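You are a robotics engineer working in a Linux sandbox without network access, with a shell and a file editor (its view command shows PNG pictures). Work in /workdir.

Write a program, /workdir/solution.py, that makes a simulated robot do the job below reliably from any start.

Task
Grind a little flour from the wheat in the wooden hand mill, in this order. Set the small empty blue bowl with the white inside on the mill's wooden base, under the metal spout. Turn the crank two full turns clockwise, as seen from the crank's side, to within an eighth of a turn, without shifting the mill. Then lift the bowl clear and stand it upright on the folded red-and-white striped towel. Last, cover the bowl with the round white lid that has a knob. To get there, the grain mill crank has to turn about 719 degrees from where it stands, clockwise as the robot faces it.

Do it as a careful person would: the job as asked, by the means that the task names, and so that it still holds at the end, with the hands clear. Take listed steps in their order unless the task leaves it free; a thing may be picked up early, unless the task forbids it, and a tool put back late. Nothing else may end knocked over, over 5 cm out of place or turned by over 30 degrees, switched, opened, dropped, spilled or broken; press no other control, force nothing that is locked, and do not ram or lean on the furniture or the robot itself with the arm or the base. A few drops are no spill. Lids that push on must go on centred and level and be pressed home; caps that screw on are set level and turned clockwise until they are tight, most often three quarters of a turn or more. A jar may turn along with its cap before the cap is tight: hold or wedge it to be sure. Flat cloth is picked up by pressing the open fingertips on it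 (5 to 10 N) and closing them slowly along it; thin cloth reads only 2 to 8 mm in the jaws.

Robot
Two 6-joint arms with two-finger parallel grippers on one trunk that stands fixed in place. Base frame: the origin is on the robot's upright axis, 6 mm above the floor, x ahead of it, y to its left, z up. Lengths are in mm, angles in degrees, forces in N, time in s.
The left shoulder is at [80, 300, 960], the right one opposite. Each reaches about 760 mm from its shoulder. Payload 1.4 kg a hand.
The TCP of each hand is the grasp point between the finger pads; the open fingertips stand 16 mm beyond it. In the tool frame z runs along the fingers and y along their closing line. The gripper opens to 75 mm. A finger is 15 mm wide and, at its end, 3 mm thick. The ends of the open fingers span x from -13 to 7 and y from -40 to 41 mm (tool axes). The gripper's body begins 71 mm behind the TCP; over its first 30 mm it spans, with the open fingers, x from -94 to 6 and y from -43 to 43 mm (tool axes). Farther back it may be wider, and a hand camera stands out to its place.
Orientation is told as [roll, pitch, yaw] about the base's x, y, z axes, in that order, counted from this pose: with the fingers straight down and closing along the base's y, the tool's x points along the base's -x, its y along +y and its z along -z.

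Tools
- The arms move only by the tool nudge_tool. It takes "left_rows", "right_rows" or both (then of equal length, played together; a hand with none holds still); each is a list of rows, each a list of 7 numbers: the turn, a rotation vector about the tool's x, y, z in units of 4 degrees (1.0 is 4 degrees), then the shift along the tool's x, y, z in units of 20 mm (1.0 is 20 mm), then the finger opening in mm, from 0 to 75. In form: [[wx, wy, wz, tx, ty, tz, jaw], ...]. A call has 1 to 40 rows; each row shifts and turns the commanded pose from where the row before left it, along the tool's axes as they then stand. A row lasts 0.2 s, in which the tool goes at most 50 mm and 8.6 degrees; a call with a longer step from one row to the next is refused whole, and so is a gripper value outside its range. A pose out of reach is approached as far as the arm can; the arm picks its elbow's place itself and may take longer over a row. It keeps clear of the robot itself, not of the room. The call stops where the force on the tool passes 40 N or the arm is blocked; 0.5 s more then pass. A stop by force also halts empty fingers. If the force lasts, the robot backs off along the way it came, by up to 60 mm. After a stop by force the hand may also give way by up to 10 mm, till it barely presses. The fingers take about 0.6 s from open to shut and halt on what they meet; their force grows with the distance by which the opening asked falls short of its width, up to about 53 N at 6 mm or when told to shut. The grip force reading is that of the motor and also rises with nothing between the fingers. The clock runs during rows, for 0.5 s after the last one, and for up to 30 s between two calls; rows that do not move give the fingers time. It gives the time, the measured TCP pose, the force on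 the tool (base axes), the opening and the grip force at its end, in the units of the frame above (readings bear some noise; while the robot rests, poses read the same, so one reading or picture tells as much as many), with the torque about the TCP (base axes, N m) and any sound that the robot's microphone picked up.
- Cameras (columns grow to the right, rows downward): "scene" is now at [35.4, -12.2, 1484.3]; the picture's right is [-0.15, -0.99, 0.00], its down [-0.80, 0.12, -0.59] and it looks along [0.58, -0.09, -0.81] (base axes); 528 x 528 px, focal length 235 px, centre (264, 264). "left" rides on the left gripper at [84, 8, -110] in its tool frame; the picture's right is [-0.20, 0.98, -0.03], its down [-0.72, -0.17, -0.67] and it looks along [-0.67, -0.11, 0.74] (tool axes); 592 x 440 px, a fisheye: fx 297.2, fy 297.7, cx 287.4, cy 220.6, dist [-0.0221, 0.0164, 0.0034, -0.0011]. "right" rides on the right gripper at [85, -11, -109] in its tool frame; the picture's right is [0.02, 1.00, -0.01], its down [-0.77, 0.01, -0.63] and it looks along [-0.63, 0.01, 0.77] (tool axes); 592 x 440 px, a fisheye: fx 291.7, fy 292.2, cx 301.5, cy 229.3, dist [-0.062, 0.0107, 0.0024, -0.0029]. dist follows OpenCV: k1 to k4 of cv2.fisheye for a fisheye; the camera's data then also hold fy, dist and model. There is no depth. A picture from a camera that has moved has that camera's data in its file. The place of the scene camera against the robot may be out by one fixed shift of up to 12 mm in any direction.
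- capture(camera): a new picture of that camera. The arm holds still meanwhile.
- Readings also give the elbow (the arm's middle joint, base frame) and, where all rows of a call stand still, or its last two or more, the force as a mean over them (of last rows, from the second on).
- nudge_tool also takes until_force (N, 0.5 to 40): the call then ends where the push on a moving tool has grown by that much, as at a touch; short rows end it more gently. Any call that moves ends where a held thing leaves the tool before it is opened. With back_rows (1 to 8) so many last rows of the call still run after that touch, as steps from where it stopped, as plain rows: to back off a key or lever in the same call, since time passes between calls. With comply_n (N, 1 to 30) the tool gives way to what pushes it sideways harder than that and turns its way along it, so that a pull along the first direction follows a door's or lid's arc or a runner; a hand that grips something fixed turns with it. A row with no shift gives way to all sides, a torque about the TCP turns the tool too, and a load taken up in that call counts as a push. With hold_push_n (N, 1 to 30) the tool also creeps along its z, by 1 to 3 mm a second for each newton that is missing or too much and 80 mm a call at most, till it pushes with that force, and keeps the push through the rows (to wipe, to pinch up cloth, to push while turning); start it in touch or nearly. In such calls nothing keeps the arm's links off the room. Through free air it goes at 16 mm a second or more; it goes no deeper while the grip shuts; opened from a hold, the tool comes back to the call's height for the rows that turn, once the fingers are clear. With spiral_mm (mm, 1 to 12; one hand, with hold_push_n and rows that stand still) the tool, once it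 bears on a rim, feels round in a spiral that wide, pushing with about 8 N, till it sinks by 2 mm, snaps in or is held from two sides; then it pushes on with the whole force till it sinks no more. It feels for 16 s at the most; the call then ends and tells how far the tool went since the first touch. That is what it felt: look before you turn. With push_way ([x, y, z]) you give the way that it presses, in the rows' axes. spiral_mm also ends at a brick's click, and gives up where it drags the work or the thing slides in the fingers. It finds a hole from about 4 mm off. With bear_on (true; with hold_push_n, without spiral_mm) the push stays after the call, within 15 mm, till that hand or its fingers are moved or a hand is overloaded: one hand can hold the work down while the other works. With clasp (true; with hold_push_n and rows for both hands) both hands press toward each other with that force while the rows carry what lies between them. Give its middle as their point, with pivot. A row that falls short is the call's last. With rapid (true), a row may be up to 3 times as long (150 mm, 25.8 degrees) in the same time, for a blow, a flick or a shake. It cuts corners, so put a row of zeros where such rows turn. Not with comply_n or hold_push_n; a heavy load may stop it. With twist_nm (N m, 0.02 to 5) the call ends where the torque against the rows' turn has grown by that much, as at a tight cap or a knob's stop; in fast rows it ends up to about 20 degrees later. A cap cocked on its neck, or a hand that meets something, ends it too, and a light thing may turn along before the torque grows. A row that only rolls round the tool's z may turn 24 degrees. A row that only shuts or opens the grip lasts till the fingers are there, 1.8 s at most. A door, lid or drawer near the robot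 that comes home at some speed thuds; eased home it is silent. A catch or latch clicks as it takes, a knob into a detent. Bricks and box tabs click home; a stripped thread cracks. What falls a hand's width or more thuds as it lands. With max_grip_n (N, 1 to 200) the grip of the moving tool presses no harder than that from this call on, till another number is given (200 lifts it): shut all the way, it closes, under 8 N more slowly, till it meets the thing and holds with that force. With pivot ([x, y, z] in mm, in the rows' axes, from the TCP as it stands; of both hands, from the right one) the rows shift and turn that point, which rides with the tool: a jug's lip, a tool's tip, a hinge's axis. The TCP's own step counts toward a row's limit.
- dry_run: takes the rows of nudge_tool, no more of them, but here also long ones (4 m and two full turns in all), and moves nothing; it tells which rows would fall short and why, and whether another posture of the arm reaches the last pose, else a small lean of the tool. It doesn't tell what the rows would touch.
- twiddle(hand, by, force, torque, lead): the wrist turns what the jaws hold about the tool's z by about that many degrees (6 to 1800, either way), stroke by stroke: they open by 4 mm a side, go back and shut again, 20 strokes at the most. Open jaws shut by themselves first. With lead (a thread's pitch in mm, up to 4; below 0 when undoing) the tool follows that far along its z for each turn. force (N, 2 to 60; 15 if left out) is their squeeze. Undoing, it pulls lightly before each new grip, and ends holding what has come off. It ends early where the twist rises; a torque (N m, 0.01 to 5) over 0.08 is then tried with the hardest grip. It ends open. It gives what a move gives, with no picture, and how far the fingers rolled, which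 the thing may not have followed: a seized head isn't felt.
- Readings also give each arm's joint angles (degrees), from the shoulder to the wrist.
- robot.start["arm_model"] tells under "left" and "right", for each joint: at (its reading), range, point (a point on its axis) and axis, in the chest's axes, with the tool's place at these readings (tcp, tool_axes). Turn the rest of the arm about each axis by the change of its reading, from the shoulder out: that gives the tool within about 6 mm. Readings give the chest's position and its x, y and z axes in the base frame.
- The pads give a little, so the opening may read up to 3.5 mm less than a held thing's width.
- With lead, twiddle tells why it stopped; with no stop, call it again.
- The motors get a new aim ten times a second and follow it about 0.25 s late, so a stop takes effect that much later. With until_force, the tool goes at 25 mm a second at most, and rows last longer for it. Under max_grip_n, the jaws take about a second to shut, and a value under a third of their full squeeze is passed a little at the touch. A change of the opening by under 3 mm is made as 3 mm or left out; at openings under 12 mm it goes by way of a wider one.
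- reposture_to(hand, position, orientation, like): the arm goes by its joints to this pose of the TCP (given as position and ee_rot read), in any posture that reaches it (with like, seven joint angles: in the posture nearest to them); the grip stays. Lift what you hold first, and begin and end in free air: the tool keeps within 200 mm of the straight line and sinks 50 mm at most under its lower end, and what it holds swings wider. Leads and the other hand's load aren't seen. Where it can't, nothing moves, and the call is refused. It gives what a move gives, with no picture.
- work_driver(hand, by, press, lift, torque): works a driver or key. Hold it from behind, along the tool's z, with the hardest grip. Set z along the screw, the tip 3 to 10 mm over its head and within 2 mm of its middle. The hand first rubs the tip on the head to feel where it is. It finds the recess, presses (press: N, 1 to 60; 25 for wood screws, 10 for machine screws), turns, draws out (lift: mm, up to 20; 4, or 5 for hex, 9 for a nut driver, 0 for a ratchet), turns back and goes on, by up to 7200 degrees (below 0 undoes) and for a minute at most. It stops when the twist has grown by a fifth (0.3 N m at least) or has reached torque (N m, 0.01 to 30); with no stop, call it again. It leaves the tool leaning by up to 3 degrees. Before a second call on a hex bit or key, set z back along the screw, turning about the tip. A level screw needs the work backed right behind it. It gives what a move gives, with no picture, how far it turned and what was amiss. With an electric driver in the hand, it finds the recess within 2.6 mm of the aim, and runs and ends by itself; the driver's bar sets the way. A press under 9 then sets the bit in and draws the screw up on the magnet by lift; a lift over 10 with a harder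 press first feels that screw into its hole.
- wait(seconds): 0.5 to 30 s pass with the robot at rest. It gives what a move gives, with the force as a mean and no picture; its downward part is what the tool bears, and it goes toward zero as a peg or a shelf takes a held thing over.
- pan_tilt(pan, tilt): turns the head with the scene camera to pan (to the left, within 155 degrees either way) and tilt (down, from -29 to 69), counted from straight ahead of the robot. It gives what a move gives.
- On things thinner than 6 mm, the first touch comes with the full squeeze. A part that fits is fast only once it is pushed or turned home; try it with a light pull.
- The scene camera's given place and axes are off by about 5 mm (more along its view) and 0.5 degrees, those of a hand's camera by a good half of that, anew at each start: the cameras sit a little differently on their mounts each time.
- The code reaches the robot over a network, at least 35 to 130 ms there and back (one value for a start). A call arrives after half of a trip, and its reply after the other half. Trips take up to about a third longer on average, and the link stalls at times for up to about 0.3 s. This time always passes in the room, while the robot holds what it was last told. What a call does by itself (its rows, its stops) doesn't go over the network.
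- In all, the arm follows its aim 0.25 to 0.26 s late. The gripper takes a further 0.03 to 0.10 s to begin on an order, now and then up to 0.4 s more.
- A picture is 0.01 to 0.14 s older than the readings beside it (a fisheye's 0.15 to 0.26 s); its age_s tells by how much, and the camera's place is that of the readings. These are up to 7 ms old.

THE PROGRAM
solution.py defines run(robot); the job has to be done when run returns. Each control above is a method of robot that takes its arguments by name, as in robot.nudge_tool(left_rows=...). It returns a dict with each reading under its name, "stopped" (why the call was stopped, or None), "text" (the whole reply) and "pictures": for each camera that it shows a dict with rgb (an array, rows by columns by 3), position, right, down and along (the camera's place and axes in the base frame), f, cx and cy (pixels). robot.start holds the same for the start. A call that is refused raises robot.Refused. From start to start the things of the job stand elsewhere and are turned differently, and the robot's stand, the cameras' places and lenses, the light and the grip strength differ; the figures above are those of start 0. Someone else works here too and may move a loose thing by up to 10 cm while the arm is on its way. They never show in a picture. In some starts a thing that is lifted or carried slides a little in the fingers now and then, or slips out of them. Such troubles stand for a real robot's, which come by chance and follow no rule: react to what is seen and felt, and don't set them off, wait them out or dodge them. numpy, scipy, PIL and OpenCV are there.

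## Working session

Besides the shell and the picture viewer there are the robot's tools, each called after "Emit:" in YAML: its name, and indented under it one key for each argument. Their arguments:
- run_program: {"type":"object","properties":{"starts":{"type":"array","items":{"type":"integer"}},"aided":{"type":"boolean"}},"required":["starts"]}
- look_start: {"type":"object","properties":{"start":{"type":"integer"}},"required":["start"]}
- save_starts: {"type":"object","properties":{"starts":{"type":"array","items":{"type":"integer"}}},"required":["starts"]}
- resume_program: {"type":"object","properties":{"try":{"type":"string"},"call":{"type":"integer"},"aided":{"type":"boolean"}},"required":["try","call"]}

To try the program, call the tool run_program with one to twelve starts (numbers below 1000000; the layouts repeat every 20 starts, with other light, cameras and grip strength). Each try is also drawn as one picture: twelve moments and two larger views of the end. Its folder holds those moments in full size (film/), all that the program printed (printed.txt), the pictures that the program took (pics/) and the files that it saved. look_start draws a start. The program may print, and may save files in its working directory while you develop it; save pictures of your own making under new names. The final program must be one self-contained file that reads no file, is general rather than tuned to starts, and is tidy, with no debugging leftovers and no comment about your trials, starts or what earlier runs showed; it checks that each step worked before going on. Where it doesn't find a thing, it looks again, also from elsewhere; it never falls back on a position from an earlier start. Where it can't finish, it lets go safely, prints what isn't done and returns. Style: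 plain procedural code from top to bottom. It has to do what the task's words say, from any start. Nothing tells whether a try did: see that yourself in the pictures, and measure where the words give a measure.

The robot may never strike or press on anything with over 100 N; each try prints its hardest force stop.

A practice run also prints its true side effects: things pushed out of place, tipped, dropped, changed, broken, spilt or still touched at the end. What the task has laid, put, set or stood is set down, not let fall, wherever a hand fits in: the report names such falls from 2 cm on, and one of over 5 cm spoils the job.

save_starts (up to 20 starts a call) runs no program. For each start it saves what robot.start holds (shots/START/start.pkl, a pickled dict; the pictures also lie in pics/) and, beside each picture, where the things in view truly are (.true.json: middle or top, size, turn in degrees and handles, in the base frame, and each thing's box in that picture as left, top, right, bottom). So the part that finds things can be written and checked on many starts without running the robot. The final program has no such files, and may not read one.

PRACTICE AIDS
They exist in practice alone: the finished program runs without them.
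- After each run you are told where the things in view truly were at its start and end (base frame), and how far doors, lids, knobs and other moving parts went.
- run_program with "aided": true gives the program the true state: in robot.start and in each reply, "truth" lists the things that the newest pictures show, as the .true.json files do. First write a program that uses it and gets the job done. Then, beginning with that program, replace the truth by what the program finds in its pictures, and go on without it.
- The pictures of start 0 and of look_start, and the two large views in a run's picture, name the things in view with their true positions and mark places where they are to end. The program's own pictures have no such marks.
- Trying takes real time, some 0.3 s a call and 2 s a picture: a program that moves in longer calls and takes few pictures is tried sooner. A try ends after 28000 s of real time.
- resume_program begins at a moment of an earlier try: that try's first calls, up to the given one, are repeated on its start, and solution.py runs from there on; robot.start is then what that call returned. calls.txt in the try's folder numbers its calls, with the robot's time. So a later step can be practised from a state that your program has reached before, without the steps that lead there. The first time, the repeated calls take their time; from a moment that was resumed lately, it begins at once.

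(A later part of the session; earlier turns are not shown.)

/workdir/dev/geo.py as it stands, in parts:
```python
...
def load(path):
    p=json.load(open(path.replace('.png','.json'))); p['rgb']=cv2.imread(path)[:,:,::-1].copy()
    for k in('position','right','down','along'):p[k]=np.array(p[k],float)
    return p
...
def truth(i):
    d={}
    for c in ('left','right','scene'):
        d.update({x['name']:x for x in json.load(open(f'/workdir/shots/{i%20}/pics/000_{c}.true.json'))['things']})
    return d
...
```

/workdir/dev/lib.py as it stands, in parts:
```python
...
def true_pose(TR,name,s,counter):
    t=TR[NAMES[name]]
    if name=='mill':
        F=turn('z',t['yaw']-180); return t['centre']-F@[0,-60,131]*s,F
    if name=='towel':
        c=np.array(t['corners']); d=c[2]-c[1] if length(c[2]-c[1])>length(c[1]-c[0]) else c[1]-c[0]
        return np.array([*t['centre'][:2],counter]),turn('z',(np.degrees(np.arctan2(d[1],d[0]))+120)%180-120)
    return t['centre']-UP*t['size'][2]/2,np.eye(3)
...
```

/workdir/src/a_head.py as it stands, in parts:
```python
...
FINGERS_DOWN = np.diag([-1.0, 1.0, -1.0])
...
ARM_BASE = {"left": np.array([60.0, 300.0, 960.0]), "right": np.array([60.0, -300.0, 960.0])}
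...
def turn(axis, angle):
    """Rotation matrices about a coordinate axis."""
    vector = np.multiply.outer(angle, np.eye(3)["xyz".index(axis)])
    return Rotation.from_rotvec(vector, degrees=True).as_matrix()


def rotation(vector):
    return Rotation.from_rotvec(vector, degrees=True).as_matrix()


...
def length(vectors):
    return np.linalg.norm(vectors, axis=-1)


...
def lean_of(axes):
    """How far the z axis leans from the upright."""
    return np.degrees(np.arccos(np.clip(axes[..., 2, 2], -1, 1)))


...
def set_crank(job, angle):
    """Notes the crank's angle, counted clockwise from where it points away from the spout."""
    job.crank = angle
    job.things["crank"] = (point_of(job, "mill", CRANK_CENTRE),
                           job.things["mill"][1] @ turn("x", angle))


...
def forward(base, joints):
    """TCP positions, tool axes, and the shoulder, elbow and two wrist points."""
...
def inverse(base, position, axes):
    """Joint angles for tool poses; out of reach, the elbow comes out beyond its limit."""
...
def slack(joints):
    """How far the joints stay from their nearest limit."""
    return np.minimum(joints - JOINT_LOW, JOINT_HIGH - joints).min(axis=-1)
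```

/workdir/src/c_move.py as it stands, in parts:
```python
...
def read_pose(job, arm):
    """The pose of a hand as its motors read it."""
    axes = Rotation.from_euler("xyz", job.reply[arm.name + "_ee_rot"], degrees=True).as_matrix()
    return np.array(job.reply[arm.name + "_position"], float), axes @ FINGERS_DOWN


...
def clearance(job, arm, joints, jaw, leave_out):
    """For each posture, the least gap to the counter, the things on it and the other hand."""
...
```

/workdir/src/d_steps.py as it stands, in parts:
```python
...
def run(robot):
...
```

```bash
cd /workdir && cat > dev/fake.py <<'EOF'
exec(open('dev/lib.py').read())
import geo
class Robot:
    Refused=KeyError
    def __init__(s,i):
        s.start=pickle.load(open(f'shots/{i}/start.pkl','rb')); s.r=dict(s.start); s.n=0; s.t=0; s.floor=-1e9
    def nudge_tool(s,**k):
        h='left' if 'left_rows' in k else 'right'; a=SimpleNamespace(name=h); p,A=read_pose(SimpleNamespace(reply=s.r),a)
        for row in np.array(k[h+'_rows']):
            assert length(row[:3])*4<8.6 and length(row[3:6])*20<50,row
            p=p+A@row[3:6]*20; A=A@rotation(row[:3]*4); p[2]=max(p[2],s.floor)
            s.slack=min(s.slack,slack(inverse(ARM_BASE[h],p,A))[0])
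        s.r=dict(s.r); s.r[h+'_position']=p; s.r[h+'_ee_rot']=Rotation.from_matrix(A@FINGERS_DOWN).as_euler('xyz',degrees=True); s.n+=1; s.t+=.6+.2*len(k[h+'_rows'])
        return s.r
holds=lambda *a:True
def look(job,arm,target): job.robot.t+=2; return True
scene_view=lambda job:None
def find_all(job,view):
    if not job.things:
        T=geo.truth(I); z=job.counter=T['prep bowl']['foot_top_z'][0]; job.scale=(z+6)/916
        if 'grain mill' in T: job.things['mill']=true_pose(T,'mill',job.scale,z)
        else:
            c=T['grain mill crank']; F=turn('z',np.degrees(np.arctan2(c['axis'][1],c['axis'][0]))); job.things['mill']=(c['pivot']-F@[-66,-120,149]*job.scale,F)
        for n in ('bowl','lid','towel'): job.things[n]=true_pose(T,n,job.scale,z)
        set_crank(job,0)
    return True
_l=lower
def lower(job,arm,p,a):
    job.robot.floor=p[2]; _l(job,arm,p,a); job.robot.floor=-1e9
    print(f'{arm.name[0]} c{P[0]:.0f} tilt {180-lean_of(arm.grasp[1]):.0f} tip {lean_of(a@arm.grasp[1].T):.0f} high {job.high:.0f} gap {job.gap:.0f}|',end=' '); job.high=0; job.gap=99
_p=plan_transfer; P=[0]
def plan_transfer(*a):
    r=_p(*a); P[0]=r[0]; return r
_c=plan_crank
def plan_crank(job):
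    r=_c(job); print(f'crank {r[1].name[0]} c{r[0]:.0f} {r[2]} |',end=' '); return r
_pl=play
def play(job,arm,path,**k):
    if arm.load and arm.jaw==0 and len(path)>8:
        p,A,_=forward(arm.base,path); job.high=max(getattr(job,'high',0),(p-A@arm.grasp[1].T@arm.grasp[0])[:,2].max()-job.counter); job.gap=min(getattr(job,'gap',99),clearance(job,arm,path,0,arm.load).min())
    return _pl(job,arm,path,**k)
for I in map(int,sys.argv[1:]):
    R=Robot(I); R.slack=99; t=time.time(); print(I,end=' ')
    try: run(R); print('    calls',R.n,'t',round(R.t),'slack',round(R.slack),'cpu',round(time.time()-t),flush=True)
    except KeyError as e: print('missing',e)
EOF
export OMP_NUM_THREADS=1; (python dev/fake.py 0 1 2 3 4 5 6 7 8 9 > /tmp/a.txt 2>&1 & python dev/fake.py 10 11 12 13 14 15 16 17 18 19 > /tmp/b.txt 2>&1; wait); cat /tmp/a.txt /tmp/b.txt | sed 's/The flour.*/OK/'
```

```text
0 Traceback (most recent call last):
  File "/workdir/dev/fake.py", line 44, in <module>
    try: run(R); print('    calls',R.n,'t',round(R.t),'slack',round(R.slack),'cpu',round(time.time()-t),flush=True)
         ~~~^^^
  File "<string>", line 1005, in run
  File "<string>", line 905, in put
  File "<string>", line 869, in transfer
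  File "/workdir/dev/fake.py", line 30, in lower
    print(f'{arm.name[0]} c{P[0]:.0f} tilt {180-lean_of(arm.grasp[1]):.0f} tip {lean_of(a@arm.grasp[1].T):.0f} high {job.high:.0f} gap {job.gap:.0f}|',end=' '); job.high=0; job.gap=99
                                                                                                                     ^^^^^^^^
AttributeError: 'types.SimpleNamespace' object has no attribute 'high'
10 l c0 tilt 46 tip 0 high 56 gap 22| crank l c4 (60, -15) | l c0 tilt 46 tip 0 high 0 gap 99| l c0 tilt 45 tip 0 high 126 gap 24| OK
    calls 88 t 240 slack -1 cpu 5
11 Traceback (most recent call last):
  File "/workdir/dev/fake.py", line 44, in <module>
    try: run(R); print('    calls',R.n,'t',round(R.t),'slack',round(R.slack),'cpu',round(time.time()-t),flush=True)
         ~~~^^^
  File "<string>", line 1005, in run
  File "<string>", line 905, in put
  File "<string>", line 869, in transfer
  File "/workdir/dev/fake.py", line 30, in lower
    print(f'{arm.name[0]} c{P[0]:.0f} tilt {180-lean_of(arm.grasp[1]):.0f} tip {lean_of(a@arm.grasp[1].T):.0f} high {job.high:.0f} gap {job.gap:.0f}|',end=' '); job.high=0; job.gap=99
                                                                                                                     ^^^^^^^^
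AttributeError: 'types.SimpleNamespace' object has no attribute 'high'
```

```bash
cd /workdir && sed -i 's/len(path)>8/len(path)>3/' dev/fake.py && export OMP_NUM_THREADS=1; (python dev/fake.py 0 1 2 3 4 5 6 7 8 9 > /tmp/a.txt 2>&1 & python dev/fake.py 10 11 12 13 14 15 16 17 18 19 > /tmp/b.txt 2>&1; wait); cat /tmp/a.txt /tmp/b.txt | sed 's/The flour.*/OK/' | paste - - | sed 's/ gap [-0-9]*//g'
```

```text
0 r c0 tilt 46 tip 0 high 51| crank r c4 (55, -15) | r c0 tilt 46 tip 0 high 51| l c0 tilt 49 tip 0 high 125| OK	    calls 89 t 243 slack -1 cpu 5
1 r c0 tilt 46 tip 0 high 53| crank r c2 (60, 0) | r c1 tilt 54 tip 0 high 52| r c6 tilt 57 tip 3 high 134| OK	    calls 89 t 252 slack -1 cpu 6
2 r c0 tilt 50 tip 0 high 51| crank r c2 (60, 0) | l c2 tilt 58 tip 0 high 53| l c1 tilt 53 tip 0 high 126| OK	    calls 89 t 242 slack -2 cpu 4
3 r c0 tilt 50 tip 0 high 61| crank r c3 (60, 0) | r c2 tilt 62 tip 0 high 51| r c12 tilt 53 tip 12 high 135| OK	    calls 88 t 247 slack -1 cpu 11
4 l c0 tilt 46 tip 0 high 57| crank r c2 (60, 0) | l c0 tilt 46 tip 0 high 51| l c0 tilt 53 tip 0 high 126| OK	    calls 88 t 242 slack -1 cpu 5
5 l c0 tilt 46 tip 0 high 54| crank r c2 (60, 0) | l c0 tilt 50 tip 0 high 54| l c2 tilt 53 tip 3 high 133| OK	    calls 88 t 230 slack -1 cpu 5
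6 l c1 tilt 54 tip 0 high 53| crank l c3 (65, 0) | l c1 tilt 54 tip 0 high 58| l c4 tilt 53 tip 6 high 127| OK	    calls 88 t 245 slack -1 cpu 6
7 r c0 tilt 46 tip 0 high 53| crank r c3 (60, 0) | r c2 tilt 62 tip 0 high 51| l c14 tilt 53 tip 12 high 126| OK	    calls 88 t 242 slack -1 cpu 8
8 l c0 tilt 46 tip 0 high 58| crank r c2 (60, 0) | l c0 tilt 46 tip 0 high 53| l c0 tilt 49 tip 0 high 128| OK	    calls 88 t 237 slack -1 cpu 5
9 r c0 tilt 46 tip 0 high 56| crank r c5 (65, -15) | r c0 tilt 46 tip 0 high 50| r c0 tilt 45 tip 0 high 127| OK	    calls 88 t 251 slack -1 cpu 5
10 l c0 tilt 46 tip 0 high 56| crank l c4 (60, -15) | l c0 tilt 46 tip 0 high 50| l c0 tilt 45 tip 0 high 126| OK	    calls 88 t 240 slack -1 cpu 5
11 r c0 tilt 46 tip 0 high 53| crank r c3 (60, -15) | r c1 tilt 54 tip 0 high 53| r c12 tilt 57 tip 6 high 133| OK	    calls 89 t 258 slack -2 cpu 5
12 r c2 tilt 58 tip 0 high 68| crank l c4 (75, 0) | l c13 tilt 70 tip 0 high 55| l c11 tilt 57 tip 9 high 132| OK	    calls 89 t 249 slack -1 cpu 8
13 r c0 tilt 46 tip 0 high 51| crank r c2 (60, 0) | r c1 tilt 50 tip 0 high 51| r c4 tilt 53 tip 3 high 127| OK	    calls 89 t 249 slack -1 cpu 10
14 r c0 tilt 50 tip 0 high 53| crank r c3 (60, 0) | l c2 tilt 62 tip 0 high 54| l c9 tilt 53 tip 9 high 141| OK	    calls 88 t 233 slack -1 cpu 10
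15 r c0 tilt 46 tip 0 high 54| crank r c3 (60, -15) | r c1 tilt 54 tip 0 high 54| r c10 tilt 53 tip 9 high 135| OK	    calls 89 t 238 slack -1 cpu 8
16 r c0 tilt 46 tip 0 high 52| crank r c3 (60, -15) | r c1 tilt 54 tip 0 high 52| r c6 tilt 53 tip 6 high 158| OK	    calls 88 t 239 slack -2 cpu 9
17 l c2 tilt 58 tip 0 high 52| crank l c3 (70, 0) | l c2 tilt 62 tip 0 high 53| l c5 tilt 53 tip 6 high 127| OK	    calls 88 t 246 slack -1 cpu 10
18 l c0 tilt 46 tip 0 high 55| crank r c6 (70, 30) | l c0 tilt 50 tip 0 high 54| l c4 tilt 57 tip 3 high 135| OK	    calls 88 t 229 slack -2 cpu 4
19 r c4 tilt 62 tip 3 high 54| crank r c2 (60, 0) | r c19 tilt 66 tip 6 high 54| l c21 tilt 57 tip 15 high 135| OK	    calls 89 t 235 slack -10 cpu 8
```

Emit:
run_program:
  starts: [0,12,1,19]
  aided: true

```text
start 0: the program ran to its end; ended at 361 s after 166 calls; force stops 0; side effects: none; picture: runs/009_start0/film.png
truly, at the start (base frame, mm): prep bowl middle [455.0, -54.0, 859.0], turned 75.0 degrees; grain mill's tray top [567.0, -159.0, 858.0], turned 177.0 degrees; grain mill crank middle [464.0, -310.0, 972.0], turned to 0.7 degrees (shut 0.0, open 360.0); folded tea towel middle [604.0, 2.0, 842.0]; cereal dispenser lid middle [484.0, 170.0, 855.0], turned 4.0 degrees; rolling pin middle [420.0, -289.0, 682.0], turned -92.0 degrees; grain mill middle [564.0, -214.0, 956.0], turned 177.0 degrees; baking tool drawer middle [587.0, 210.0, 677.0], slid to 0.0 (shut 0.0, open 373.0); orange half middle [703.0, 382.0, 857.0], turned 108.0 degrees; side plate middle [715.0, 347.0, 845.0], turned 108.0 degrees; rolling pin drawer middle [524.0, -433.0, 676.0], slid to 39.4 (shut 0.0, open 373.0); orange half middle [726.0, 313.0, 857.0], turned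 108.0 degrees; juice glass middle [700.0, 166.0, 874.0], turned 136.0 degrees; cutting board middle [557.0, -240.0, 665.0], turned -93.0 degrees; walnut middle [769.0, 70.0, 853.0], turned -133.0 degrees
truly, at the end (base frame, mm): prep bowl middle [608.0, 12.0, 868.0], turned 74.0 degrees; grain mill's tray top [567.0, -159.0, 858.0], turned 177.0 degrees; grain mill crank middle [464.0, -309.0, 979.0], turned to 712.4 degrees (shut 0.0, open 360.0); folded tea towel middle [604.0, 2.0, 842.0]; cereal dispenser lid middle [609.0, 8.0, 912.0], turned -7.0 degrees; grain mill middle [564.0, -214.0, 956.0], turned 177.0 degrees; rolling pin middle [420.0, -289.0, 682.0], turned -92.0 degrees
truly, parts that move: grain mill crank turns from 0 (shut) to 360 (open) degrees: 0.7 at the start, -0.4 to 712.4 on the way, 712.4 at the end; baking tool drawer slides from 0 (shut) to 373 (open) mm: 0 at the start, 0 to 0 on the way, 0 at the end; rolling pin drawer slides from 0 (shut) to 373 (open) mm: 39.4 at the start, 39.4 to 39.4 on the way, 39.4 at the end; cookie cutter drawer slides from 0 (shut) to 373 (open) mm: 55.5 at the start, 55.5 to 55.5 on the way, 55.5 at the end
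The flour is ground, and the bowl stands covered on the towel. 166 calls 78 s cpu

start 12: the program ran to its end; ended at 376 s after 178 calls; force stops 0; side effects: none; picture: runs/009_start12/film.png
truly, at the start (base frame, mm): prep bowl middle [520.0, 65.0, 962.0], turned 97.0 degrees; grain mill's tray top [652.0, -65.0, 961.0], turned 156.0 degrees; grain mill crank middle [486.0, -182.0, 1089.0], turned to 0.6 degrees (shut 0.0, open 360.0); folded tea towel middle [702.0, 131.0, 944.0]; cereal dispenser lid middle [568.0, 310.0, 958.0], turned -93.0 degrees; rolling pin middle [479.0, -222.0, 764.0], turned -95.0 degrees; rolling pin drawer middle [587.0, -387.0, 759.0], slid to 70.5 (shut 0.0, open 415.0); baking tool drawer middle [715.0, 323.0, 760.0], slid to 0.0 (shut 0.0, open 415.0); grain mill middle [627.0, -121.0, 1071.0], turned 156.0 degrees; cutting board middle [633.0, -174.0, 747.0], turned -95.0 degrees; juice glass middle [791.0, 326.0, 983.0], turned 99.0 degrees
truly, at the end (base frame, mm): prep bowl middle [699.0, 130.0, 973.0], turned 82.0 degrees; grain mill's tray top [652.0, -65.0, 961.0], turned 156.0 degrees; grain mill crank middle [486.0, -181.0, 1098.0], turned to 710.2 degrees (shut 0.0, open 360.0); folded tea towel middle [703.0, 131.0, 943.0]; cereal dispenser lid middle [689.0, 137.0, 1021.0], turned -115.0 degrees; rolling pin middle [479.0, -222.0, 764.0], turned -95.0 degrees; grain mill middle [627.0, -121.0, 1071.0], turned 156.0 degrees
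truly, parts that move: grain mill crank turns from 0 (shut) to 360 (open) degrees: 0.6 at the start, 0.6 to 710.2 on the way, 710.2 at the end; rolling pin drawer slides from 0 (shut) to 415 (open) mm: 70.5 at the start, 70.5 to 70.5 on the way, 70.5 at the end; baking tool drawer slides from 0 (shut) to 415 (open) mm: 0 at the start, 0 to 0 on the way, 0 at the end
The flour is ground, and the bowl stands covered on the towel. 178 calls 89 s cpu

start 1: the program ran to its end; ended at 370 s after 171 calls; force stops 0; side effects: none; picture: runs/009_start1/film.png
truly, at the start (base frame, mm): prep bowl middle [434.0, -500.0, 983.0], turned 32.0 degrees; grain mill crank middle [240.0, -675.0, 1111.0], turned to 0.6 degrees (shut 0.0, open 360.0); folded tea towel middle [610.0, -564.0, 965.0]; cereal dispenser lid middle [520.0, -384.0, 980.0], turned 44.0 degrees; baking tool drawer middle [666.0, -351.0, 779.0], slid to 0.0 (shut 0.0, open 420.0)
truly, at the end (base frame, mm): prep bowl middle [610.0, -553.0, 994.0], turned 35.0 degrees; grain mill's tray top [446.0, -664.0, 982.0], turned 124.0 degrees; grain mill crank middle [240.0, -675.0, 1113.0], turned to 718.6 degrees (shut 0.0, open 360.0); folded tea towel middle [611.0, -565.0, 964.0]; cereal dispenser lid middle [601.0, -548.0, 1043.0], turned 33.0 degrees
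truly, parts that move: grain mill crank turns from 0 (shut) to 360 (open) degrees: 0.6 at the start, -0.9 to 718.6 on the way, 718.6 at the end; baking tool drawer slides from 0 (shut) to 420 (open) mm: 0 at the start, 0 to 0 on the way, 0 at the end; rolling pin drawer slides from 0 (shut) to 420 (open) mm: 0 at the start, 0 to 0 on the way, 0 at the end
The flour is ground, and the bowl stands covered on the towel. 171 calls 78 s cpu

start 19: the program ran to its end; ended at 362 s after 173 calls; force stops 0; side effects: none; picture: runs/009_start19/film.png
truly, at the start (base frame, mm): prep bowl middle [509.0, 61.0, 1015.0], turned 79.0 degrees; grain mill's tray top [660.0, -106.0, 1014.0], turned -174.0 degrees; grain mill crank middle [572.0, -300.0, 1147.0], turned to 0.6 degrees (shut 0.0, open 360.0); folded tea towel middle [682.0, 82.0, 996.0]; cereal dispenser lid middle [523.0, 305.0, 1011.0], turned -9.0 degrees; rolling pin drawer middle [655.0, -466.0, 802.0], slid to 0.0 (shut 0.0, open 435.0); grain mill middle [667.0, -170.0, 1128.0], turned -174.0 degrees
truly, at the end (base frame, mm): prep bowl middle [655.0, 88.0, 1026.0], turned 94.0 degrees; grain mill's tray top [660.0, -106.0, 1014.0], turned -174.0 degrees; grain mill crank middle [572.0, -300.0, 1147.0], turned to 721.2 degrees (shut 0.0, open 360.0); folded tea towel middle [683.0, 83.0, 995.0]; cereal dispenser lid middle [648.0, 90.0, 1077.0], turned -34.0 degrees; baking tool drawer middle [587.0, 283.0, 803.0], slid to 0.0 (shut 0.0, open 435.0); grain mill middle [667.0, -170.0, 1128.0], turned -174.0 degrees
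truly, parts that move: grain mill crank turns from 0 (shut) to 360 (open) degrees: 0.6 at the start, 0.6 to 721.2 on the way, 721.2 at the end; rolling pin drawer slides from 0 (shut) to 435 (open) mm: 0 at the start, 0 to 0 on the way, 0 at the end; baking tool drawer slides from 0 (shut) to 435 (open) mm: 0 at the start, 0 to 0 on the way, 0 at the end
The flour is ground, and the bowl stands covered on the towel. 173 calls 84 s cpu
```

```bash
cd /workdir; cat runs/009_start0/trace.txt runs/009_start12/trace.txt | cut -c1-260
```

```text
[0@5] scene True s 0.927 crank -3/0.7 0.77 bowl 1.23 [8. 9. 7.] lid 1.37 [ 7. 10.  8.] towel 1.19 [ 8. 19.  8.] mill 0.83 [12. 13.  8.] 36 22.7s
bowl>mill right cost 0.2 tilt 46 side 49 spot [0 3]
 [1@8] look right bowl True all 0.73, bowl 0.89 d [10.1  9.7  4.8] r [-2.1 -2.3  0. ] 1.7s
 [2@11] look right bowl True all 0.66, bowl 0.77 d [-1.3  2.6  0.8] r [-0.  -0.   0.3] 1.5s
 approach [ 40.  18. 119.  -3.   4. -10.] tip 0 bias [ 3.9 13.2  2.6] [ 0.6  0.4 -0.5 -0.4  2.4 -2.1]
 @16 grip True 5.9 [ 0.2 -1.6 -3.2] [ 0.  -0.2 -0. ]
 [3@22] look right mill True bowl 0.86, all 0.66, mill 0.59 d [0.1 4.8 0.5] r [ 0.2 -0.1 -0.4] | rel err [ 0.6 -1.8 -0.3] lean 4/3 2.2s
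 [4@25] look right mill True bowl 0.80, all 0.63, mill 0.46 d [-3.2  2.5 -0.9] r [ 0.3 -0.6 -0.4] | rel err [-3.2  0.9 -0.8] lean 2/2 2.0s
 approach [ 22.  30.  93.  15.   2. -14.] tip 0 bias [-0.3 17.8  0.4] [ 1.   0.4 -0.5 -1.1  3.1 -1.1]
 @33 lower [ 2.  1. 16.] [-1. -1. 10.] [-1. -1. 10.] [ 2. -0.  5.] [ 2. -0.  2.] [2. 1. 0.] [ 3.  1. -1.] [ 3.  0. -0.] [ 0.3 -0.9  0.1]
[5@37] scene True s 0.927 crank -2/0.7 0.77 bowl 1.21 [11. 12.  7.] lid 1.38 [ 8. 10.  8.] towel 1.2 [ 8. 19.  8.] mill 0.8 [12. 13.  8.] 9 2.5s
crank right 3.7 (55, -15)
 [6@40] look right crank True all 0.64, crank 0.73 d [ 0.7 -1.2  6.8] r [-0.1  2.3 -1.4] crank -2>-1/0.7 1.6s
 [7@43] look right crank True all 0.67, crank 0.72 d [-0.2  2.   0.2] r [-0.3 -0.1 -0. ] crank -1>-1/0.7 1.2s
 [8@46] look right crank True all 0.64, crank 0.63 d [ 0.3 -1.6  0.1] r [ 0.2 -0.4  0.2] crank -1>-1/0.7 1.4s
   stroke True 88 felt 85 w 24.0 23.8 F [-2.2, -0.5, 2.7] mill [ 566.9 -158.7]
 [9@52] look right crank True all 0.57, crank 0.51 d [ 0.4 -3.6 -1.9] r [-0.1  0.1  1.3] crank 85>86/87.3 1.4s
   stroke True 178 felt 170 w 23.8 23.8 F [8.2, 1.5, -1.1] mill [ 566.9 -158.7]
 [10@58] look right crank True all 0.58, crank 0.70 d [3.8 2.  1.1] r [ 0.2 -0.4 -0.6] crank 170>170/171.1 1.1s
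   stroke True 268 felt 264 w 24.4 24.2 F [3.0, 2.0, 1.5] mill [ 566.9 -158.7]
 [11@65] look right crank True all 0.67, crank 0.39 d [ 2.4 -1.9  0.4] r [0.1 0.2 0.3] crank 264>261/258.7 1.6s
   stroke True 358 felt 352 w 24.2 24.2 F [-4.2, -2.5, 3.6] mill [ 566.9 -158.7]
 [12@73] look right crank True all 0.67, crank 0.72 d [-5.   2.2 -0. ] r [-0.1  0.4 -1.3] crank 352>354/354.0 1.3s
   stroke True 448 felt 445 w 24.2 24.0 F [-3.2, -0.8, 5.4] mill [ 566.9 -158.7]
 [13@81] look right crank True all 0.54, crank 0.49, all 0.54, crank 0.48, all 0.53, crank 0.60 d [-1.3 -3.2 -1.6] r [-0.9  0.9  1. ] crank 445>446/448.3 3.5s
   stroke True 538 felt 530 w 24.0 24.0 F [3.3, -1.5, -1.5] mill [ 566.9 -158.7]
 [14@89] look right crank True all 0.62, crank 0.66 d [ 3.   3.8 -0.1] r [ 1.3 -1.2 -0.2] crank 530>531/531.4 1.4s
   stroke True 628 felt 620 w 24.4 24.4 F [1.7, 1.6, 2.9] mill [ 566.9 -158.7]
 [15@96] look right crank True all 0.65, crank 0.51 d [ 2.2 -1.2  0.8] r [0.  0.3 0. ] crank 620>615/614.1 1.4s
   stroke True 718 felt 711 w 24.2 24.2 F [-1.2, -1.9, 4.5] mill [ 566.9 -158.7]
[16@103] scene True s 0.927 crank 709/712.3 0.75 bowl 1.19 [11. 12.  7.] lid 1.37 [ 7. 10.  8.] towel 1.2 [ 8. 19.  8.] mill 0.79 [12. 13.  8.] 9 2.5s
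bowl>towel right cost 0.2 tilt 46 side 49 spot [0. 0.]
 [17@106] look right bowl True all 0.69, bowl 0.72 d [-0.1  1.5 -2.8] r [-0.6 -1.6  1.4] 1.5s
 [18@110] look right bowl True all 0.58, bowl 0.67 d [-0.2  3.7  0.9] r [ 0.1 -0.1  0.1] 1.6s
 approach [23. 30. 96.  9.  6. -9.] tip 0 bias [ 3.8 20.7  6.6] [ 0.1  1.  -0.8 -0.5  2.2 -1.7]
 @115 grip True 4.4 [ 0.7 -0.4 -2.4] [-0.1 -0.6 -0.1]
 [19@121] look right towel True bowl 0.93, all 0.78, towel 1.03 d [-6.4 -4.5  1.9] r [ 0.2 -0.3 -0.2] | rel err [-0.8 -9.4  2.2] lean 3/2 1.9s
 [20@125] look right towel True bowl 0.96, all 0.78, towel 1.14 d [-0.1  4.6  1.2] r [-0.1  0.2  0.3] | rel err [ 0.2 -7.8  3.4] lean 3/1 1.7s
 approach [ 35.  54.  58.  25.   3. -14.] tip 0 bias [-1.  19.3  7.5] [ 0.3  0.6 -0.7 -0.3  2.3 -1.6]
 @131 lower [ 1. -0. 13.] [2. 1. 4.] [4. 1. 2.] [ 5.  2. -1.] [ 5.  2. -2.] [ 4.  1. -1.] [ 0.9 -2.5 -0.3]
[21@135] scene True s 0.927 crank 708/712.4 0.75 bowl 1.13 [ 6. 12. 11.] lid 1.38 [ 7. 10.  8.] towel 1.01 [ 8. 20.  8.] mill 0.86 [12. 13.  8.] 9 2.6s
lid>bowl left cost 0.2 tilt 49 side 0 spot [0 0]
 [22@138] look left lid True all 0.70, lid 1.15 d [-1.2 12.1  9.3] r [-0.5  0.1  0.2] 1.6s
 [23@142] look left lid True all 0.65, lid 0.83 d [-2.5 -0.2 -0.9] r [-0.1 -0.   0. ] 1.4s
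 approach [-17.  17. 125. -11.  -1.  -0.] tip 0 bias [-3.   9.9  5.8] [ 0.6 -0.5 -0.1  0.5  0.7 -0.3]
 @146 grip True 27.3 [ 3.7 -1.4  2. ] [-0.8 -2.  -0.1]
 [24@152] look left bowl True lid 0.62, all 0.67, bowl 0.88 d [ 6.2  1.  -3. ] r [ 0.6  0.5 -0.6] | rel err [ 4.6 -2.2 -0.9] lean 2/2 1.6s
 [25@156] look left bowl True lid 0.68, all 0.69, bowl 0.73 d [ 0.1  0.7 -0.3] r [0.2 0.3 0.1] | rel err [ 1.7 -1.  -0.3] lean 1/0 1.5s
 approach [-28.  48.  62.  18.  -0.  -0.] tip 0 bias [4.4 9.1 7.8] [ 0.8 -0.1 -0.1  1.1  1.   0.5]
 @162 lower [ 1. -2. 14.] [ 0. -1. 10.] [-0. -2.  3.] [ 1. -1. -0.] [ 3. -1. -0.] [ 3. -1. -0.] [-0.9 -1.2  0.5]
[26@166] scene True s 0.927 crank 709/712.4 0.75 bowl None [ 6. 12. 11.] lid 1.36 [ 6. 11. 10.] towel None [ 8. 20.  8.] mill 0.86 [12. 13.  8.] 5 2.0s
The flour is ground, and the bowl stands covered on the towel.
[0@5] scene True s 1.031 crank 0/0.6 0.7 bowl 1.15 [-0.  3.  2.] lid 1.4 [1. 9. 3.] towel 1.28 [ 1. -2.  2.] mill 0.95 [4. 1. 2.] 36 22.5s
bowl>mill right cost 2.5 tilt 58 side 55 spot [0 3]
 [1@8] look right bowl True all 0.76, bowl 0.86 d [-5.4  4.6  4.3] r [-1.  -2.7 -1.5] 1.7s
 [2@12] look right bowl True all 0.58, bowl 0.71 d [-2.1  2.   0.3] r [-0.1  0.1 -0.3] 1.6s
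 approach [ 44.  31.  83.  10.   0. -12.] tip 0 bias [-10.4   8.2  -1.3] [ 0.8 -0.2 -0.1 -0.8  3.6 -0.9]
 @17 grip True 9.1 [ 1.6 -0.6 -2.4] [-0.2 -0.5  0.2]
 [3@22] look right mill True bowl 0.57, all 0.61, mill 0.46 d [-1.1 -3.1 -2.5] r [ 0.5 -1.1  0.3] | rel err [-4.4 -0.7 -1.7] lean 6/6 2.1s
 [4@25] look right mill True bowl 0.61, all 0.69, mill 0.51 d [ 2.4  0.3 -0.3] r [0.3 0.  0.2] | rel err [-3.6 -0.7 -0.5] lean 4/3 2.0s
 approach [ 26.  42.  62.  18.  -4. -21.] tip 3 bias [-12.6   3.8  -7.5] [ 0.6 -0.1 -0.1 -2.2  2.9 -1. ]
 @32 lower [5. 3. 6.] [1. 1. 8.] [ 0. -0. 10.] [-1. -1.  4.] [-1. -1.  1.] [ 1. -0.  1.] [-0. -0.  1.] [ 0.1  0.1 -0.2]
[5@37] scene True s 1.031 crank 1/0.6 0.73 bowl 1.12 [4. 3. 1.] lid 1.41 [ 1. 10.  3.] towel 1.32 [ 1. -2.  2.] mill 0.96 [2. 2. 2.] 9 2.7s
crank left 4.3 (75, 0)
 [6@40] look left crank True all 0.73, crank 0.64 d [  7.6   8.8 -18.8] r [ 6.3 -1.6 -1. ] crank 1>2/0.6 1.6s
 [7@43] look left crank True all 0.78, crank 0.92 d [-1.8 -3.6  1.4] r [ 0.   0.4 -0.2] crank 2>2/0.6 1.7s
 [8@46] look left crank True all 0.74, crank 0.73 d [ 1.1 -2.6 -0.2] r [-0.  -0.1  0.8] crank 2>2/0.6 1.6s
   stroke True 91 felt 87 w 26.3 26.3 F [-3.1, 3.2, 1.4] mill [652.1 -64.7]
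 [9@53] look left crank True all 0.49, crank 0.35, all 0.49, crank 0.39, all 0.48, crank 0.40 d [ 2.2  3.2 -0.8] r [ 0.6 -0.1 -0.4] crank 87>87/86.4 4.2s
   stroke True 181 felt 174 w 26.5 26.8 F [0.6, 3.5, -4.4] mill [652.1 -64.7]
 [10@61] look left crank True all 0.64, crank 0.69 d [ 4.6 -4.4  3.4] r [-1.3 -0.   0.4] crank 174>176/176.8 1.6s
   stroke True 271 felt 268 w 27.0 27.0 F [-3.1, 7.5, -5.4] mill [652.1 -64.7]
 [11@68] look left crank True all 0.82, crank 0.69 d [-2.9 -0.8  0.8] r [0.8 0.5 0.3] crank 268>268/266.9 1.6s
   stroke True 361 felt 348 w 27.0 27.0 F [1.9, -1.0, 1.7] mill [652.1 -64.7]
 [12@75] look left crank True all 0.69, crank 0.81 d [-5.7  2.9 -4.3] r [-0.1 -0.6 -0.4] crank 348>348/349.0 1.2s
   stroke True 451 felt 434 w 26.8 26.8 F [0.8, -4.8, -0.3] mill [652.1 -64.7]
 [13@83] look left crank True all 0.50, crank 0.73, all 0.51, crank 0.68, all 0.52, crank 0.68 d [-1.3 -4.9  1.7] r [0.  0.7 2.6] crank 434>437/439.5 3.9s
   stroke True 541 felt 534 w 26.5 26.5 F [-2.7, 4.2, -3.0] mill [652.1 -64.7]
 [14@90] look left crank True all 0.66, crank 0.79 d [7.4 3.2 2.7] r [-0.3 -0.4 -1.8] crank 534>536/535.3 1.5s
   stroke True 631 felt 630 w 27.0 27.3 F [-4.5, 7.3, -3.7] mill [652.1 -64.7]
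 [15@98] look left crank True all 0.78, crank 0.63 d [-0.7 -2.  -0.6] r [ 0.1 -0.   0.1] crank 630>629/627.6 1.6s
   stroke True 721 felt 710 w 27.0 27.0 F [-0.9, 1.4, -0.2] mill [652.1 -64.7]
[16@107] scene True s 1.031 crank 710/710.2 0.68 bowl 1.1 [4. 3. 1.] lid 1.41 [1. 9. 3.] towel 1.32 [ 0. -2.  2.] mill 0.96 [2. 2. 2.] 9 2.8s
bowl>towel left cost 8.8 tilt 66 side 55 spot [-14.    0.1]
 [17@110] look left bowl True all 0.76, bowl 0.84 d [2.5 6.1 3.4] r [-0.1  0.3 -0.3] 1.8s
 [18@113] look left bowl True all 0.73, bowl 0.76 d [-0.7 -2.4 -0.4] r [ 0.2  0.3 -0.3] 1.8s
 approach [-29.  47.  56.   9. -15. -26.] tip 0 bias [11.4 -4.8  7.3] [ 0.2  0.7  0.   2.8 -0.7  4.4]
 @118 grip True 9.6 [-2.7 -1.6  3.8] [-0.1  0.  -0.6]
 [19@124] look left towel True bowl 0.78, all 0.76, towel 0.54 d [-4.7  5.2  1.5] r [-0.6  0.1  0.5] | rel err [-4.4  7.8  4.3] lean 0/2 1.6s
 [20@128] look left towel True bowl 0.73, all 1.12, towel 1.07 d [ 0.6 -4.   3.3] r [ 1.2 -0.6  0.4] | rel err [-3.5  2.9  5. ] lean 3/3 1.8s
 [21@132] look left towel True bowl 0.82, all 0.91, towel 0.89 d [-5.6 -2.5  0.2] r [ 0.1 -0.1  0.9] | rel err [-7.5  2.9  4.8] lean 0/1 1.8s
 approach [ -8.  42.  67.   5.   7. -19.] tip 0 bias [ 1.5 -8.9  7.6] [-0.1  0.2  0.1  2.8 -2.8  4.2]
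 @139 lower [-2. -1.  8.] [ 1. -0. 14.] [3. 1. 6.] [ 4. -0.  5.] [ 5. -1.  3.] [ 4. -1.  2.] [ 2. -1.  2.] [-0.7 -1.7 -0.1]
[22@143] scene True s 1.031 crank 710/710.2 0.69 bowl 1.14 [-0.  6.  5.] lid 1.41 [1. 9. 3.] towel 1.25 [-1. -2.  2.] mill 1.0 [2. 2. 2.] 9 2.9s
lid>bowl left cost 10.1 tilt 57 side 0 spot [0 0]
 [23@147] look left lid True all 0.77, lid 1.05 d [ 9.3  9.8 -6.1] r [-1.9 -1.2 -1.3] 1.6s
 [24@150] look left lid True all 0.67, lid 0.79 d [-1.9  0.1 -0.5] r [ 0.2 -0.7  0.4] 1.7s
 approach [  1.  14. 106.   2.  -2.  -5.] tip 0 bias [ 2.1  2.6 -2.7] [ 0.6  0.4  0.2  0.5 -0.6  3.5]
 @155 grip True 31.2 [-0.5 -0.1 -3.1] [ 0.1 -0.5  0.1]
 [25@161] look left bowl True lid 0.56, all 0.86, bowl 0.78 d [ 0.1 -3.4  3.8] r [ 0.6  1.3 -0. ] | rel err [ 2.2 -1.8  1.5] lean 9/12 1.8s
 [26@165] look left bowl True lid 0.64, all 0.79, bowl 0.65 d [ 4.5 -5.2  0.2] r [ 0.5  1.  -1. ] | rel err [ 3.4 -3.   1.9] lean 10/10 1.7s
 approach [-14.  41.  59.  13.   2.  -2.] tip 9 bias [13.7 -2.5 10.4] [ 0.1  0.5  0.2  3.1 -0.3  4.2]
 @174 lower [ 1. -1.  6.] [ 0. -1.  7.] [-1.  1. 11.] [1. 0. 5.] [0. 1. 5.] [1. 0. 4.] [1. 1. 2.] [1. 0. 1.] [-2.  1.  9.] [-0.5  0.4 -0.1]
[27@178] scene True s 1.031 crank 710/710.2 0.69 bowl None [-0.  7.  6.] lid 1.31 [2. 6. 6.] towel None [-1. -2.  2.] mill 1.0 [2. 2. 2.] 5 2.0s
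The flour is ground, and the bowl stands covered on the towel.
```

```bash
cd /workdir && cat runs/009_start1/trace.txt runs/009_start19/trace.txt | grep -v "stroke True" | sed 's/  */ /g' | cut -c1-240
```

```text
[0@5] scene True s 1.053 crank -1/0.6 0.92 bowl 1.17 [ 4. -5. 2.] lid 1.36 [ 9. -5. 1.] towel 1.24 [ 10. 0. 958.] mill 0.87 [ 450. -675. 958.] 36 19.6s
bowl>mill right cost 0.2 tilt 46 side 56 spot [0 3]
 [1@8] look right bowl True all 0.83, bowl 0.96 d [1. 0.3 2.8] r [-1.3 0.6 2.5] 1.8s
 [2@12] look right bowl True all 0.80, bowl 0.81 d [ 1.5 -2.6 -0.1] r [ 0.3 -0.1 -0.7] 1.7s
 approach [-17. 1. 109. 24. 9. -8.] tip 0 bias [ 1.9 -3. 2.4] [ 0.2 0.1 -0.1 0.1 -0.4 -1.9]
 @15 grip True 7.7 [ 0.1 -1.5 -0.7] [-0.6 -0.1 -0. ]
 [3@20] look right mill True bowl 0.96, all 0.79, mill 0.66 d [-1.3 -2.5 -0.7] r [0.6 0.3 1. ] | rel err [-1.6 0.6 3.3] lean 4/4 2.4s
 [4@23] look right mill True bowl 0.88, all 0.71, mill 0.59 d [-1.2 -2.5 -0.8] r [0.1 0.1 1.1] | rel err [-1.8 -1.9 3.1] lean 1/1 2.3s
 approach [-32. 26. 73. 35. 14. -8.] tip 0 bias [-1.4 -9.7 2.9] [-0.1 0.1 -0.1 0.3 -2.4 -3.3]
 @31 lower [3. 0. 5.] [-0. -1. 6.] [-0. -0. 11.] [ 0. -1. 6.] [ 1. -2. 5.] [ 1. -1. 4.] [ 1. -1. 4.] [-2. 1. 12.] [0.1 0.2 0.1]
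[5@38] scene True s 1.053 crank -1/0.6 0.91 bowl 1.22 [ 6. -10. 2.] lid 1.37 [ 9. -5. 1.] towel 1.29 [9. 1. 1.] mill 0.86 [ 4. -10. 1.] 9 2.9s
crank right 2.2 (60, 0)
 [6@41] look right crank True all 0.74, crank 0.73 d [-5.7 15.1 -1.7] r [ 1.1 0. -2.6] crank -1>0/0.6 1.6s
 [7@44] look right crank True all 0.65, crank 0.79 d [-0.5 -1.5 -1.5] r [-0.1 0.1 -0.1] crank 0>0/0.6 1.4s
 [8@47] look right crank True all 0.59, crank 0.59 d [-1.2 -2.3 -1.5] r [-0.3 -0.3 -0.4] crank 0>0/0.6 1.4s
 [9@53] look right crank True all 0.78, crank 0.67 d [ 4.3 1.2 -0.8] r [0.3 0.5 0.1] crank 85>85/84.4 1.5s
 [10@61] look right crank True all 0.65, crank 0.72 d [ 4.6 -6.5 2. ] r [-0.5 -0.6 0.1] crank 173>173/174.9 1.5s
 [11@69] look right crank True all 0.75, crank 0.52 d [-2.6 0.2 1.4] r [ 0.7 0.5 -0.4] crank 265>270/269.7 1.7s
 [12@76] look right crank True all 0.59, crank 0.51 d [-4.7 5.2 -0.2] r [ 0.2 0.8 -0.2] crank 357>357/359.2 1.4s
 [13@83] look right crank True all 0.71, crank 0.36, all 0.75, crank 0.41 d [ 2.9 6.4 -5. ] r [-1.4 -2. 1.1] crank 451>451/448.2 2.4s
 [14@91] look right crank True all 0.66, crank 0.72 d [ 3.4 -11.7 2.8] r [-0.4 0.7 0.2] crank 530>530/532.2 1.3s
 [15@99] look right crank True all 0.78, crank 0.49 d [-0.4 1.7 1.2] r [ 1.4 0.3 -1. ] crank 628>628/629.1 1.5s
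[16@106] scene True s 1.053 crank 717/718.6 0.92 bowl 1.2 [ 6. -10. 2.] lid 1.38 [ 9. -5. 1.] towel 1.29 [9. 0. 1.] mill 0.86 [ 5. -10. 1.] 9 2.7s
bowl>towel right cost 0.6 tilt 54 side 56 spot [-14. -0.5]
 [17@109] look right bowl True all 0.73, bowl 0.90 d [4.1 0.6 3.6] r [ 0.2 -0.6 1. ] 1.8s
 [18@113] look right bowl True all 0.56, bowl 0.65 d [ 1.8 0.4 -2.7] r [-0. 0.1 -0.9] 1.7s
 approach [-34. 18. 88. 19. 8. -9.] tip 0 bias [10.7 -3.2 5.9] [-0.5 0.5 -0.1 0.8 -0.3 -1.5]
 @119 grip True 8.6 [ 0.4 -1. -0.9] [-0.4 0.1 -0. ]
 [19@125] look right towel True bowl 0.76, all 0.72, towel 0.84 d [-9.3 3.9 2.3] r [-0.2 -1.7 1.1] | rel err [-8.4 -5.7 3.1] lean 4/3 1.7s
 [20@129] look right towel True bowl 0.85, all 0.99, towel 1.19 d [-2.4 -1.3 4. ] r [ 0.8 0.6 -0.3] | rel err [-12. -7.4 6.8] lean 3/3 1.7s
 [21@132] look right towel True bowl 0.84, all 0.92, towel 1.10 d [-0.1 0.4 -0.4] r [-0.1 0.1 0.3] | rel err [-11.4 -7. 6.1] lean 3/4 1.7s
 approach [-15. 35. 69. 21. 12. -13.] tip 3 bias [-1.4 -3.1 4.9] [-0.6 -0.3 -0. 0.8 -1.7 -1.5]
 @137 lower [ 0. 0. 11.] [ 3. -2. 5.] [ 4. -3. 3.] [ 4. -2. 2.] [ 2. -2. 3.] [-1.5 -1.5 -0.1]
[22@141] scene True s 1.053 crank 717/718.6 0.94 bowl 1.11 [ 3. -5. 4.] lid 1.37 [ 9. -5. 1.] towel 1.19 [7. 1. 1.] mill 0.91 [ 5. -10. 1.] 9 2.7s
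lid>bowl right cost 6.6 tilt 57 side 0 spot [0 0]
 [23@144] look right lid True all 0.58, lid 1.09 d [ 7.4 0.7 -1.4] r [-1. -0.2 0.7] 1.6s
 [24@147] look right lid True all 0.64, lid 0.88 d [-1.2 1.5 -1.4] r [-0.2 -0.6 -0.1] 1.7s
 approach [-10. 7. 111. 6. 3. 4.] tip 0 bias [ 0.9 -0.5 -0.2] [-0.3 -0.1 0. -0.5 -1.3 -2.6]
 @151 grip True 31.0 [ 4. -0.3 -0.5] [ 0.1 -1.7 0.3]
 [25@158] look right bowl True lid 0.60, all 0.72, bowl 0.72 d [ 1.2 -1.6 -0.3] r [ 0.6 0.6 -0.2] | rel err [ 7.9 -4.2 1.2] lean 6/7 2.0s
 [26@161] look right bowl True lid 0.63, all 0.67, bowl 0.58 d [ 0.2 -2. 3.2] r [-0.9 1.3 0.4] | rel err [ 7.7 -3.5 5.6] lean 5/7 1.5s
 approach [-24. 33. 64. 21. 0. 3.] tip 3 bias [ 6.6 -4.1 8.3] [-0.3 -0.1 -0. 1.1 -1. -3.7]
 @167 lower [ 0. -1. 13.] [ 5. -2. 4.] [ 4. -2. 4.] [ 3. -2. 4.] [ 2. -1. 3.] [-2. 1. 4.] [-1.4 -1.5 0.4]
[27@171] scene True s 1.053 crank 717/718.6 0.93 bowl None [ 4. -5. 5.] lid 1.16 [ 5. -6. 6.] towel None [7. 1. 1.] mill 0.92 [ 4. -10. 1.] 5 2.1s
The flour is ground, and the bowl stands covered on the towel.
[0@5] scene True s 1.089 crank -2/0.6 1.13 bowl 1.24 [13. 6. 4.] lid 1.28 [16. 13. 4.] towel 1.45 [18. -2. 5.] mill 0.95 [21. -0. 5.] 36 22.6s
bowl>mill right cost 6.7 tilt 62 side 58 spot [0 3]
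 [1@8] look right bowl True all 0.86, bowl 0.97 d [15.6 5.7 -3. ] r [-3. -0.2 -0.2] 1.8s
 [2@12] look right bowl True all 0.56, bowl 0.62 d [ 0.4 -0.1 -0.4] r [-0.4 0.4 -0.3] 1.7s
 approach [ 47. 23. 85. 8. 5. -10.] tip 0 bias [11.9 11.6 9.3] [-0.2 1. 0. 1.4 1.3 -1.8]
 @18 grip True 9.2 [2.1 0. 0.5] [ 0.8 -0.4 -0.1]
 [3@23] look right mill True bowl 0.58, all 0.59, mill 0.44 d [ 6. -5. 3.] r [ 1. -0.7 1.1] | rel err [ 7.5 -0.3 4.1] lean 5/6 2.2s
 [4@27] look right mill True bowl 0.50, all 0.65, mill 0.53 d [ 1.3 -0.6 0.8] r [-0.1 0.2 0.4] | rel err [ 8. -0.5 4.2] lean 0/1 2.1s
 approach [ 22. 33. 66. 17. -8. -20.] tip 0 bias [17.8 5. 9.7] [-0.7 1. -0.1 0.8 -0.8 -2.2]
 @35 lower [2. 2. 6.] [ 1. -1. 9.] [-0. -1. 9.] [ 0. -1. 6.] [ 1. -0. 5.] [1. 0. 5.] [1. 0. 6.] [-2. -2. 12.] [-0.2 -0.1 -0. ]
[5@42] scene True s 1.089 crank -0/0.7 1.13 bowl 1.35 [18. 2. 4.] lid 1.28 [16. 14. 4.] towel 1.54 [15. -1. 5.] mill 0.9 [16. 0. 5.] 9 3.3s
crank right 2.0 (60, 0)
 [6@45] look right crank True all 0.67, crank 0.70 d [-11.1 -1.9 -2.7] r [ 0.9 0.1 -1.9] crank -0>1/0.7 1.5s
 [7@48] look right crank True all 0.68, crank 0.61 d [ 1.4 1.9 -0.5] r [-0. -0.2 -0. ] crank 1>1/0.7 1.5s
 [8@51] look right crank True all 0.64, crank 0.26, all 0.64, crank 0.22, all 0.65, crank 0.22 d [1.3 1.3 0.3] r [-0. -0.5 -0. ] crank 1>3/0.7 4.2s
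 [9@59] look right crank True all 0.72, crank 0.48 d [0.1 1.7 0.1] r [-0.8 0.8 0.1] crank 88>88/84.4 1.7s
 [10@66] look right crank True all 0.71, crank 0.69 d [ 6.2 -2.4 2.6] r [ 0.5 -0.6 1.1] crank 173>172/172.6 1.6s
 [11@73] look right crank True all 0.75, crank 0.51 d [-0. 1.2 0.3] r [-0.3 0.6 -0.4] crank 265>266/266.5 1.6s
 [12@80] look right crank True all 0.64, crank 0.60 d [-6.9 -2.9 -2. ] r [ 0.6 0.1 -0.7] crank 359>359/360.3 1.6s
 [13@88] look right crank True all 0.72, crank 0.56 d [ 1.7 1.7 -1.9] r [-0.4 0.5 1.1] crank 450>450/449.6 1.4s
 [14@96] look right crank True all 0.69, crank 0.67 d [3.6 0.8 1.9] r [-0. -1.6 0. ] crank 536>537/538.2 1.3s
 [15@104] look right crank True all 0.74, crank 0.44 d [0.7 1.5 0.9] r [ 0.2 1.1 -0.5] crank 626>627/627.9 1.5s
[16@111] scene True s 1.089 crank 720/721.1 1.13 bowl 1.32 [18. 1. 4.] lid 1.28 [16. 13. 4.] towel 1.54 [15. -1. 5.] mill 0.9 [17. 0. 5.] 9 2.8s
bowl>towel right cost 18.0 tilt 66 side 58 spot [-27.8 3.2]
 [17@114] look right bowl True all 0.71, bowl 0.63 d [-3.9 0.2 0.3] r [0.1 0.1 0.1] 1.9s
 [18@117] look right bowl True all 0.63, bowl 0.80 d [ 1.1 4.2 -1.4] r [0.1 0.1 0.1] 1.8s
 approach [ 25. 32. 69. 11. 4. -11.] tip 0 bias [16.6 11.1 10.5] [-0.6 0.9 -0. 1.1 0. -1.2]
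 @122 grip True 7.3 [ 0.6 -0.3 4.6] [ 0.1 -0.5 0. ]
 [19@127] look right towel True bowl 0.72, all 0.70, towel 0.93 d [-4.6 2.3 0. ] r [-0.9 0.2 -1. ] | rel err [-0.3 7.3 1.5] lean 9/10 1.8s
 [20@130] look right towel True bowl 0.71, all 0.73, towel 0.92 d [1.7 1.7 1.4] r [-0.6 0. -0. ] | rel err [0.9 8.4 3.8] lean 10/11 1.8s
 approach [ 34. 45. 54. 7. -19. -23.] tip 9 bias [15.1 16.8 15.6] [-0.2 0.7 -0. 2.4 1.7 -1.7]
 @135 lower [ 1. 1. 11.] [4. 3. 4.] [3. 3. 3.] [2. 2. 2.] [1. 1. 3.] [ 0.7 -1.7 0.2]
[21@141] scene True s 1.089 crank 720/721.2 1.13 bowl 1.15 [16. 5. 7.] lid 1.28 [16. 13. 4.] towel 1.4 [14. -1. 5.] mill 0.96 [18. 0. 5.] 9 3.0s
lid>bowl left cost 22.2 tilt 57 side 0 spot [0 0]
 [22@144] look left lid True all 0.71, lid 0.99 d [ 9.1 15.6 -4.9] r [ 3.9 2.6 -0.5] 1.7s
 [23@148] look left lid True all 0.57, lid 0.75 d [ 1.6 -0.6 -1. ] r [ 0. -0.1 -0. ] 1.6s
 approach [ 0. 2. 108. 11. -1. -6.] tip 0 bias [11.8 5.5 4.9] [ 0.3 1. 0.1 1. -1.7 3.8]
 @152 grip True 32.5 [-0. -1.6 -2.4] [-0.3 -0.1 0. ]
 [24@157] look left bowl True lid 0.52, all 0.72, bowl 0.75 d [ 5. -9.6 1.8] r [-0.2 1.6 0.1] | rel err [ 5.6 -4.1 -0.5] lean 8/12 1.9s
 [25@161] look left bowl True lid 0.66, all 0.59, bowl 0.37 d [-3.3 1.1 5.6] r [1.3 0.4 0.6] | rel err [1. 0.4 5.1] lean 12/12 1.5s
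 approach [-18. 32. 64. 12. 4. -4.] tip 12 bias [19. -3.2 19.3] [-0.2 1. 0. 3.3 -2.9 3.6]
 @169 lower [ 1. 0. 17.] [ 2. -1. 13.] [ 1. 1. 12.] [2. 1. 7.] [ 1. -0. 6.] [ 1. -0. 6.] [2. 0. 6.] [-3. 1. 8.] [-0.3 -1.6 -0. ]
[26@173] scene True s 1.089 crank 720/721.2 1.13 bowl None [15. 4. 8.] lid 1.28 [16. 6. 8.] towel None [14. -1. 5.] mill 0.96 [18. 0. 5.] 5 2.1s
The flour is ground, and the bowl stands covered on the towel.
```

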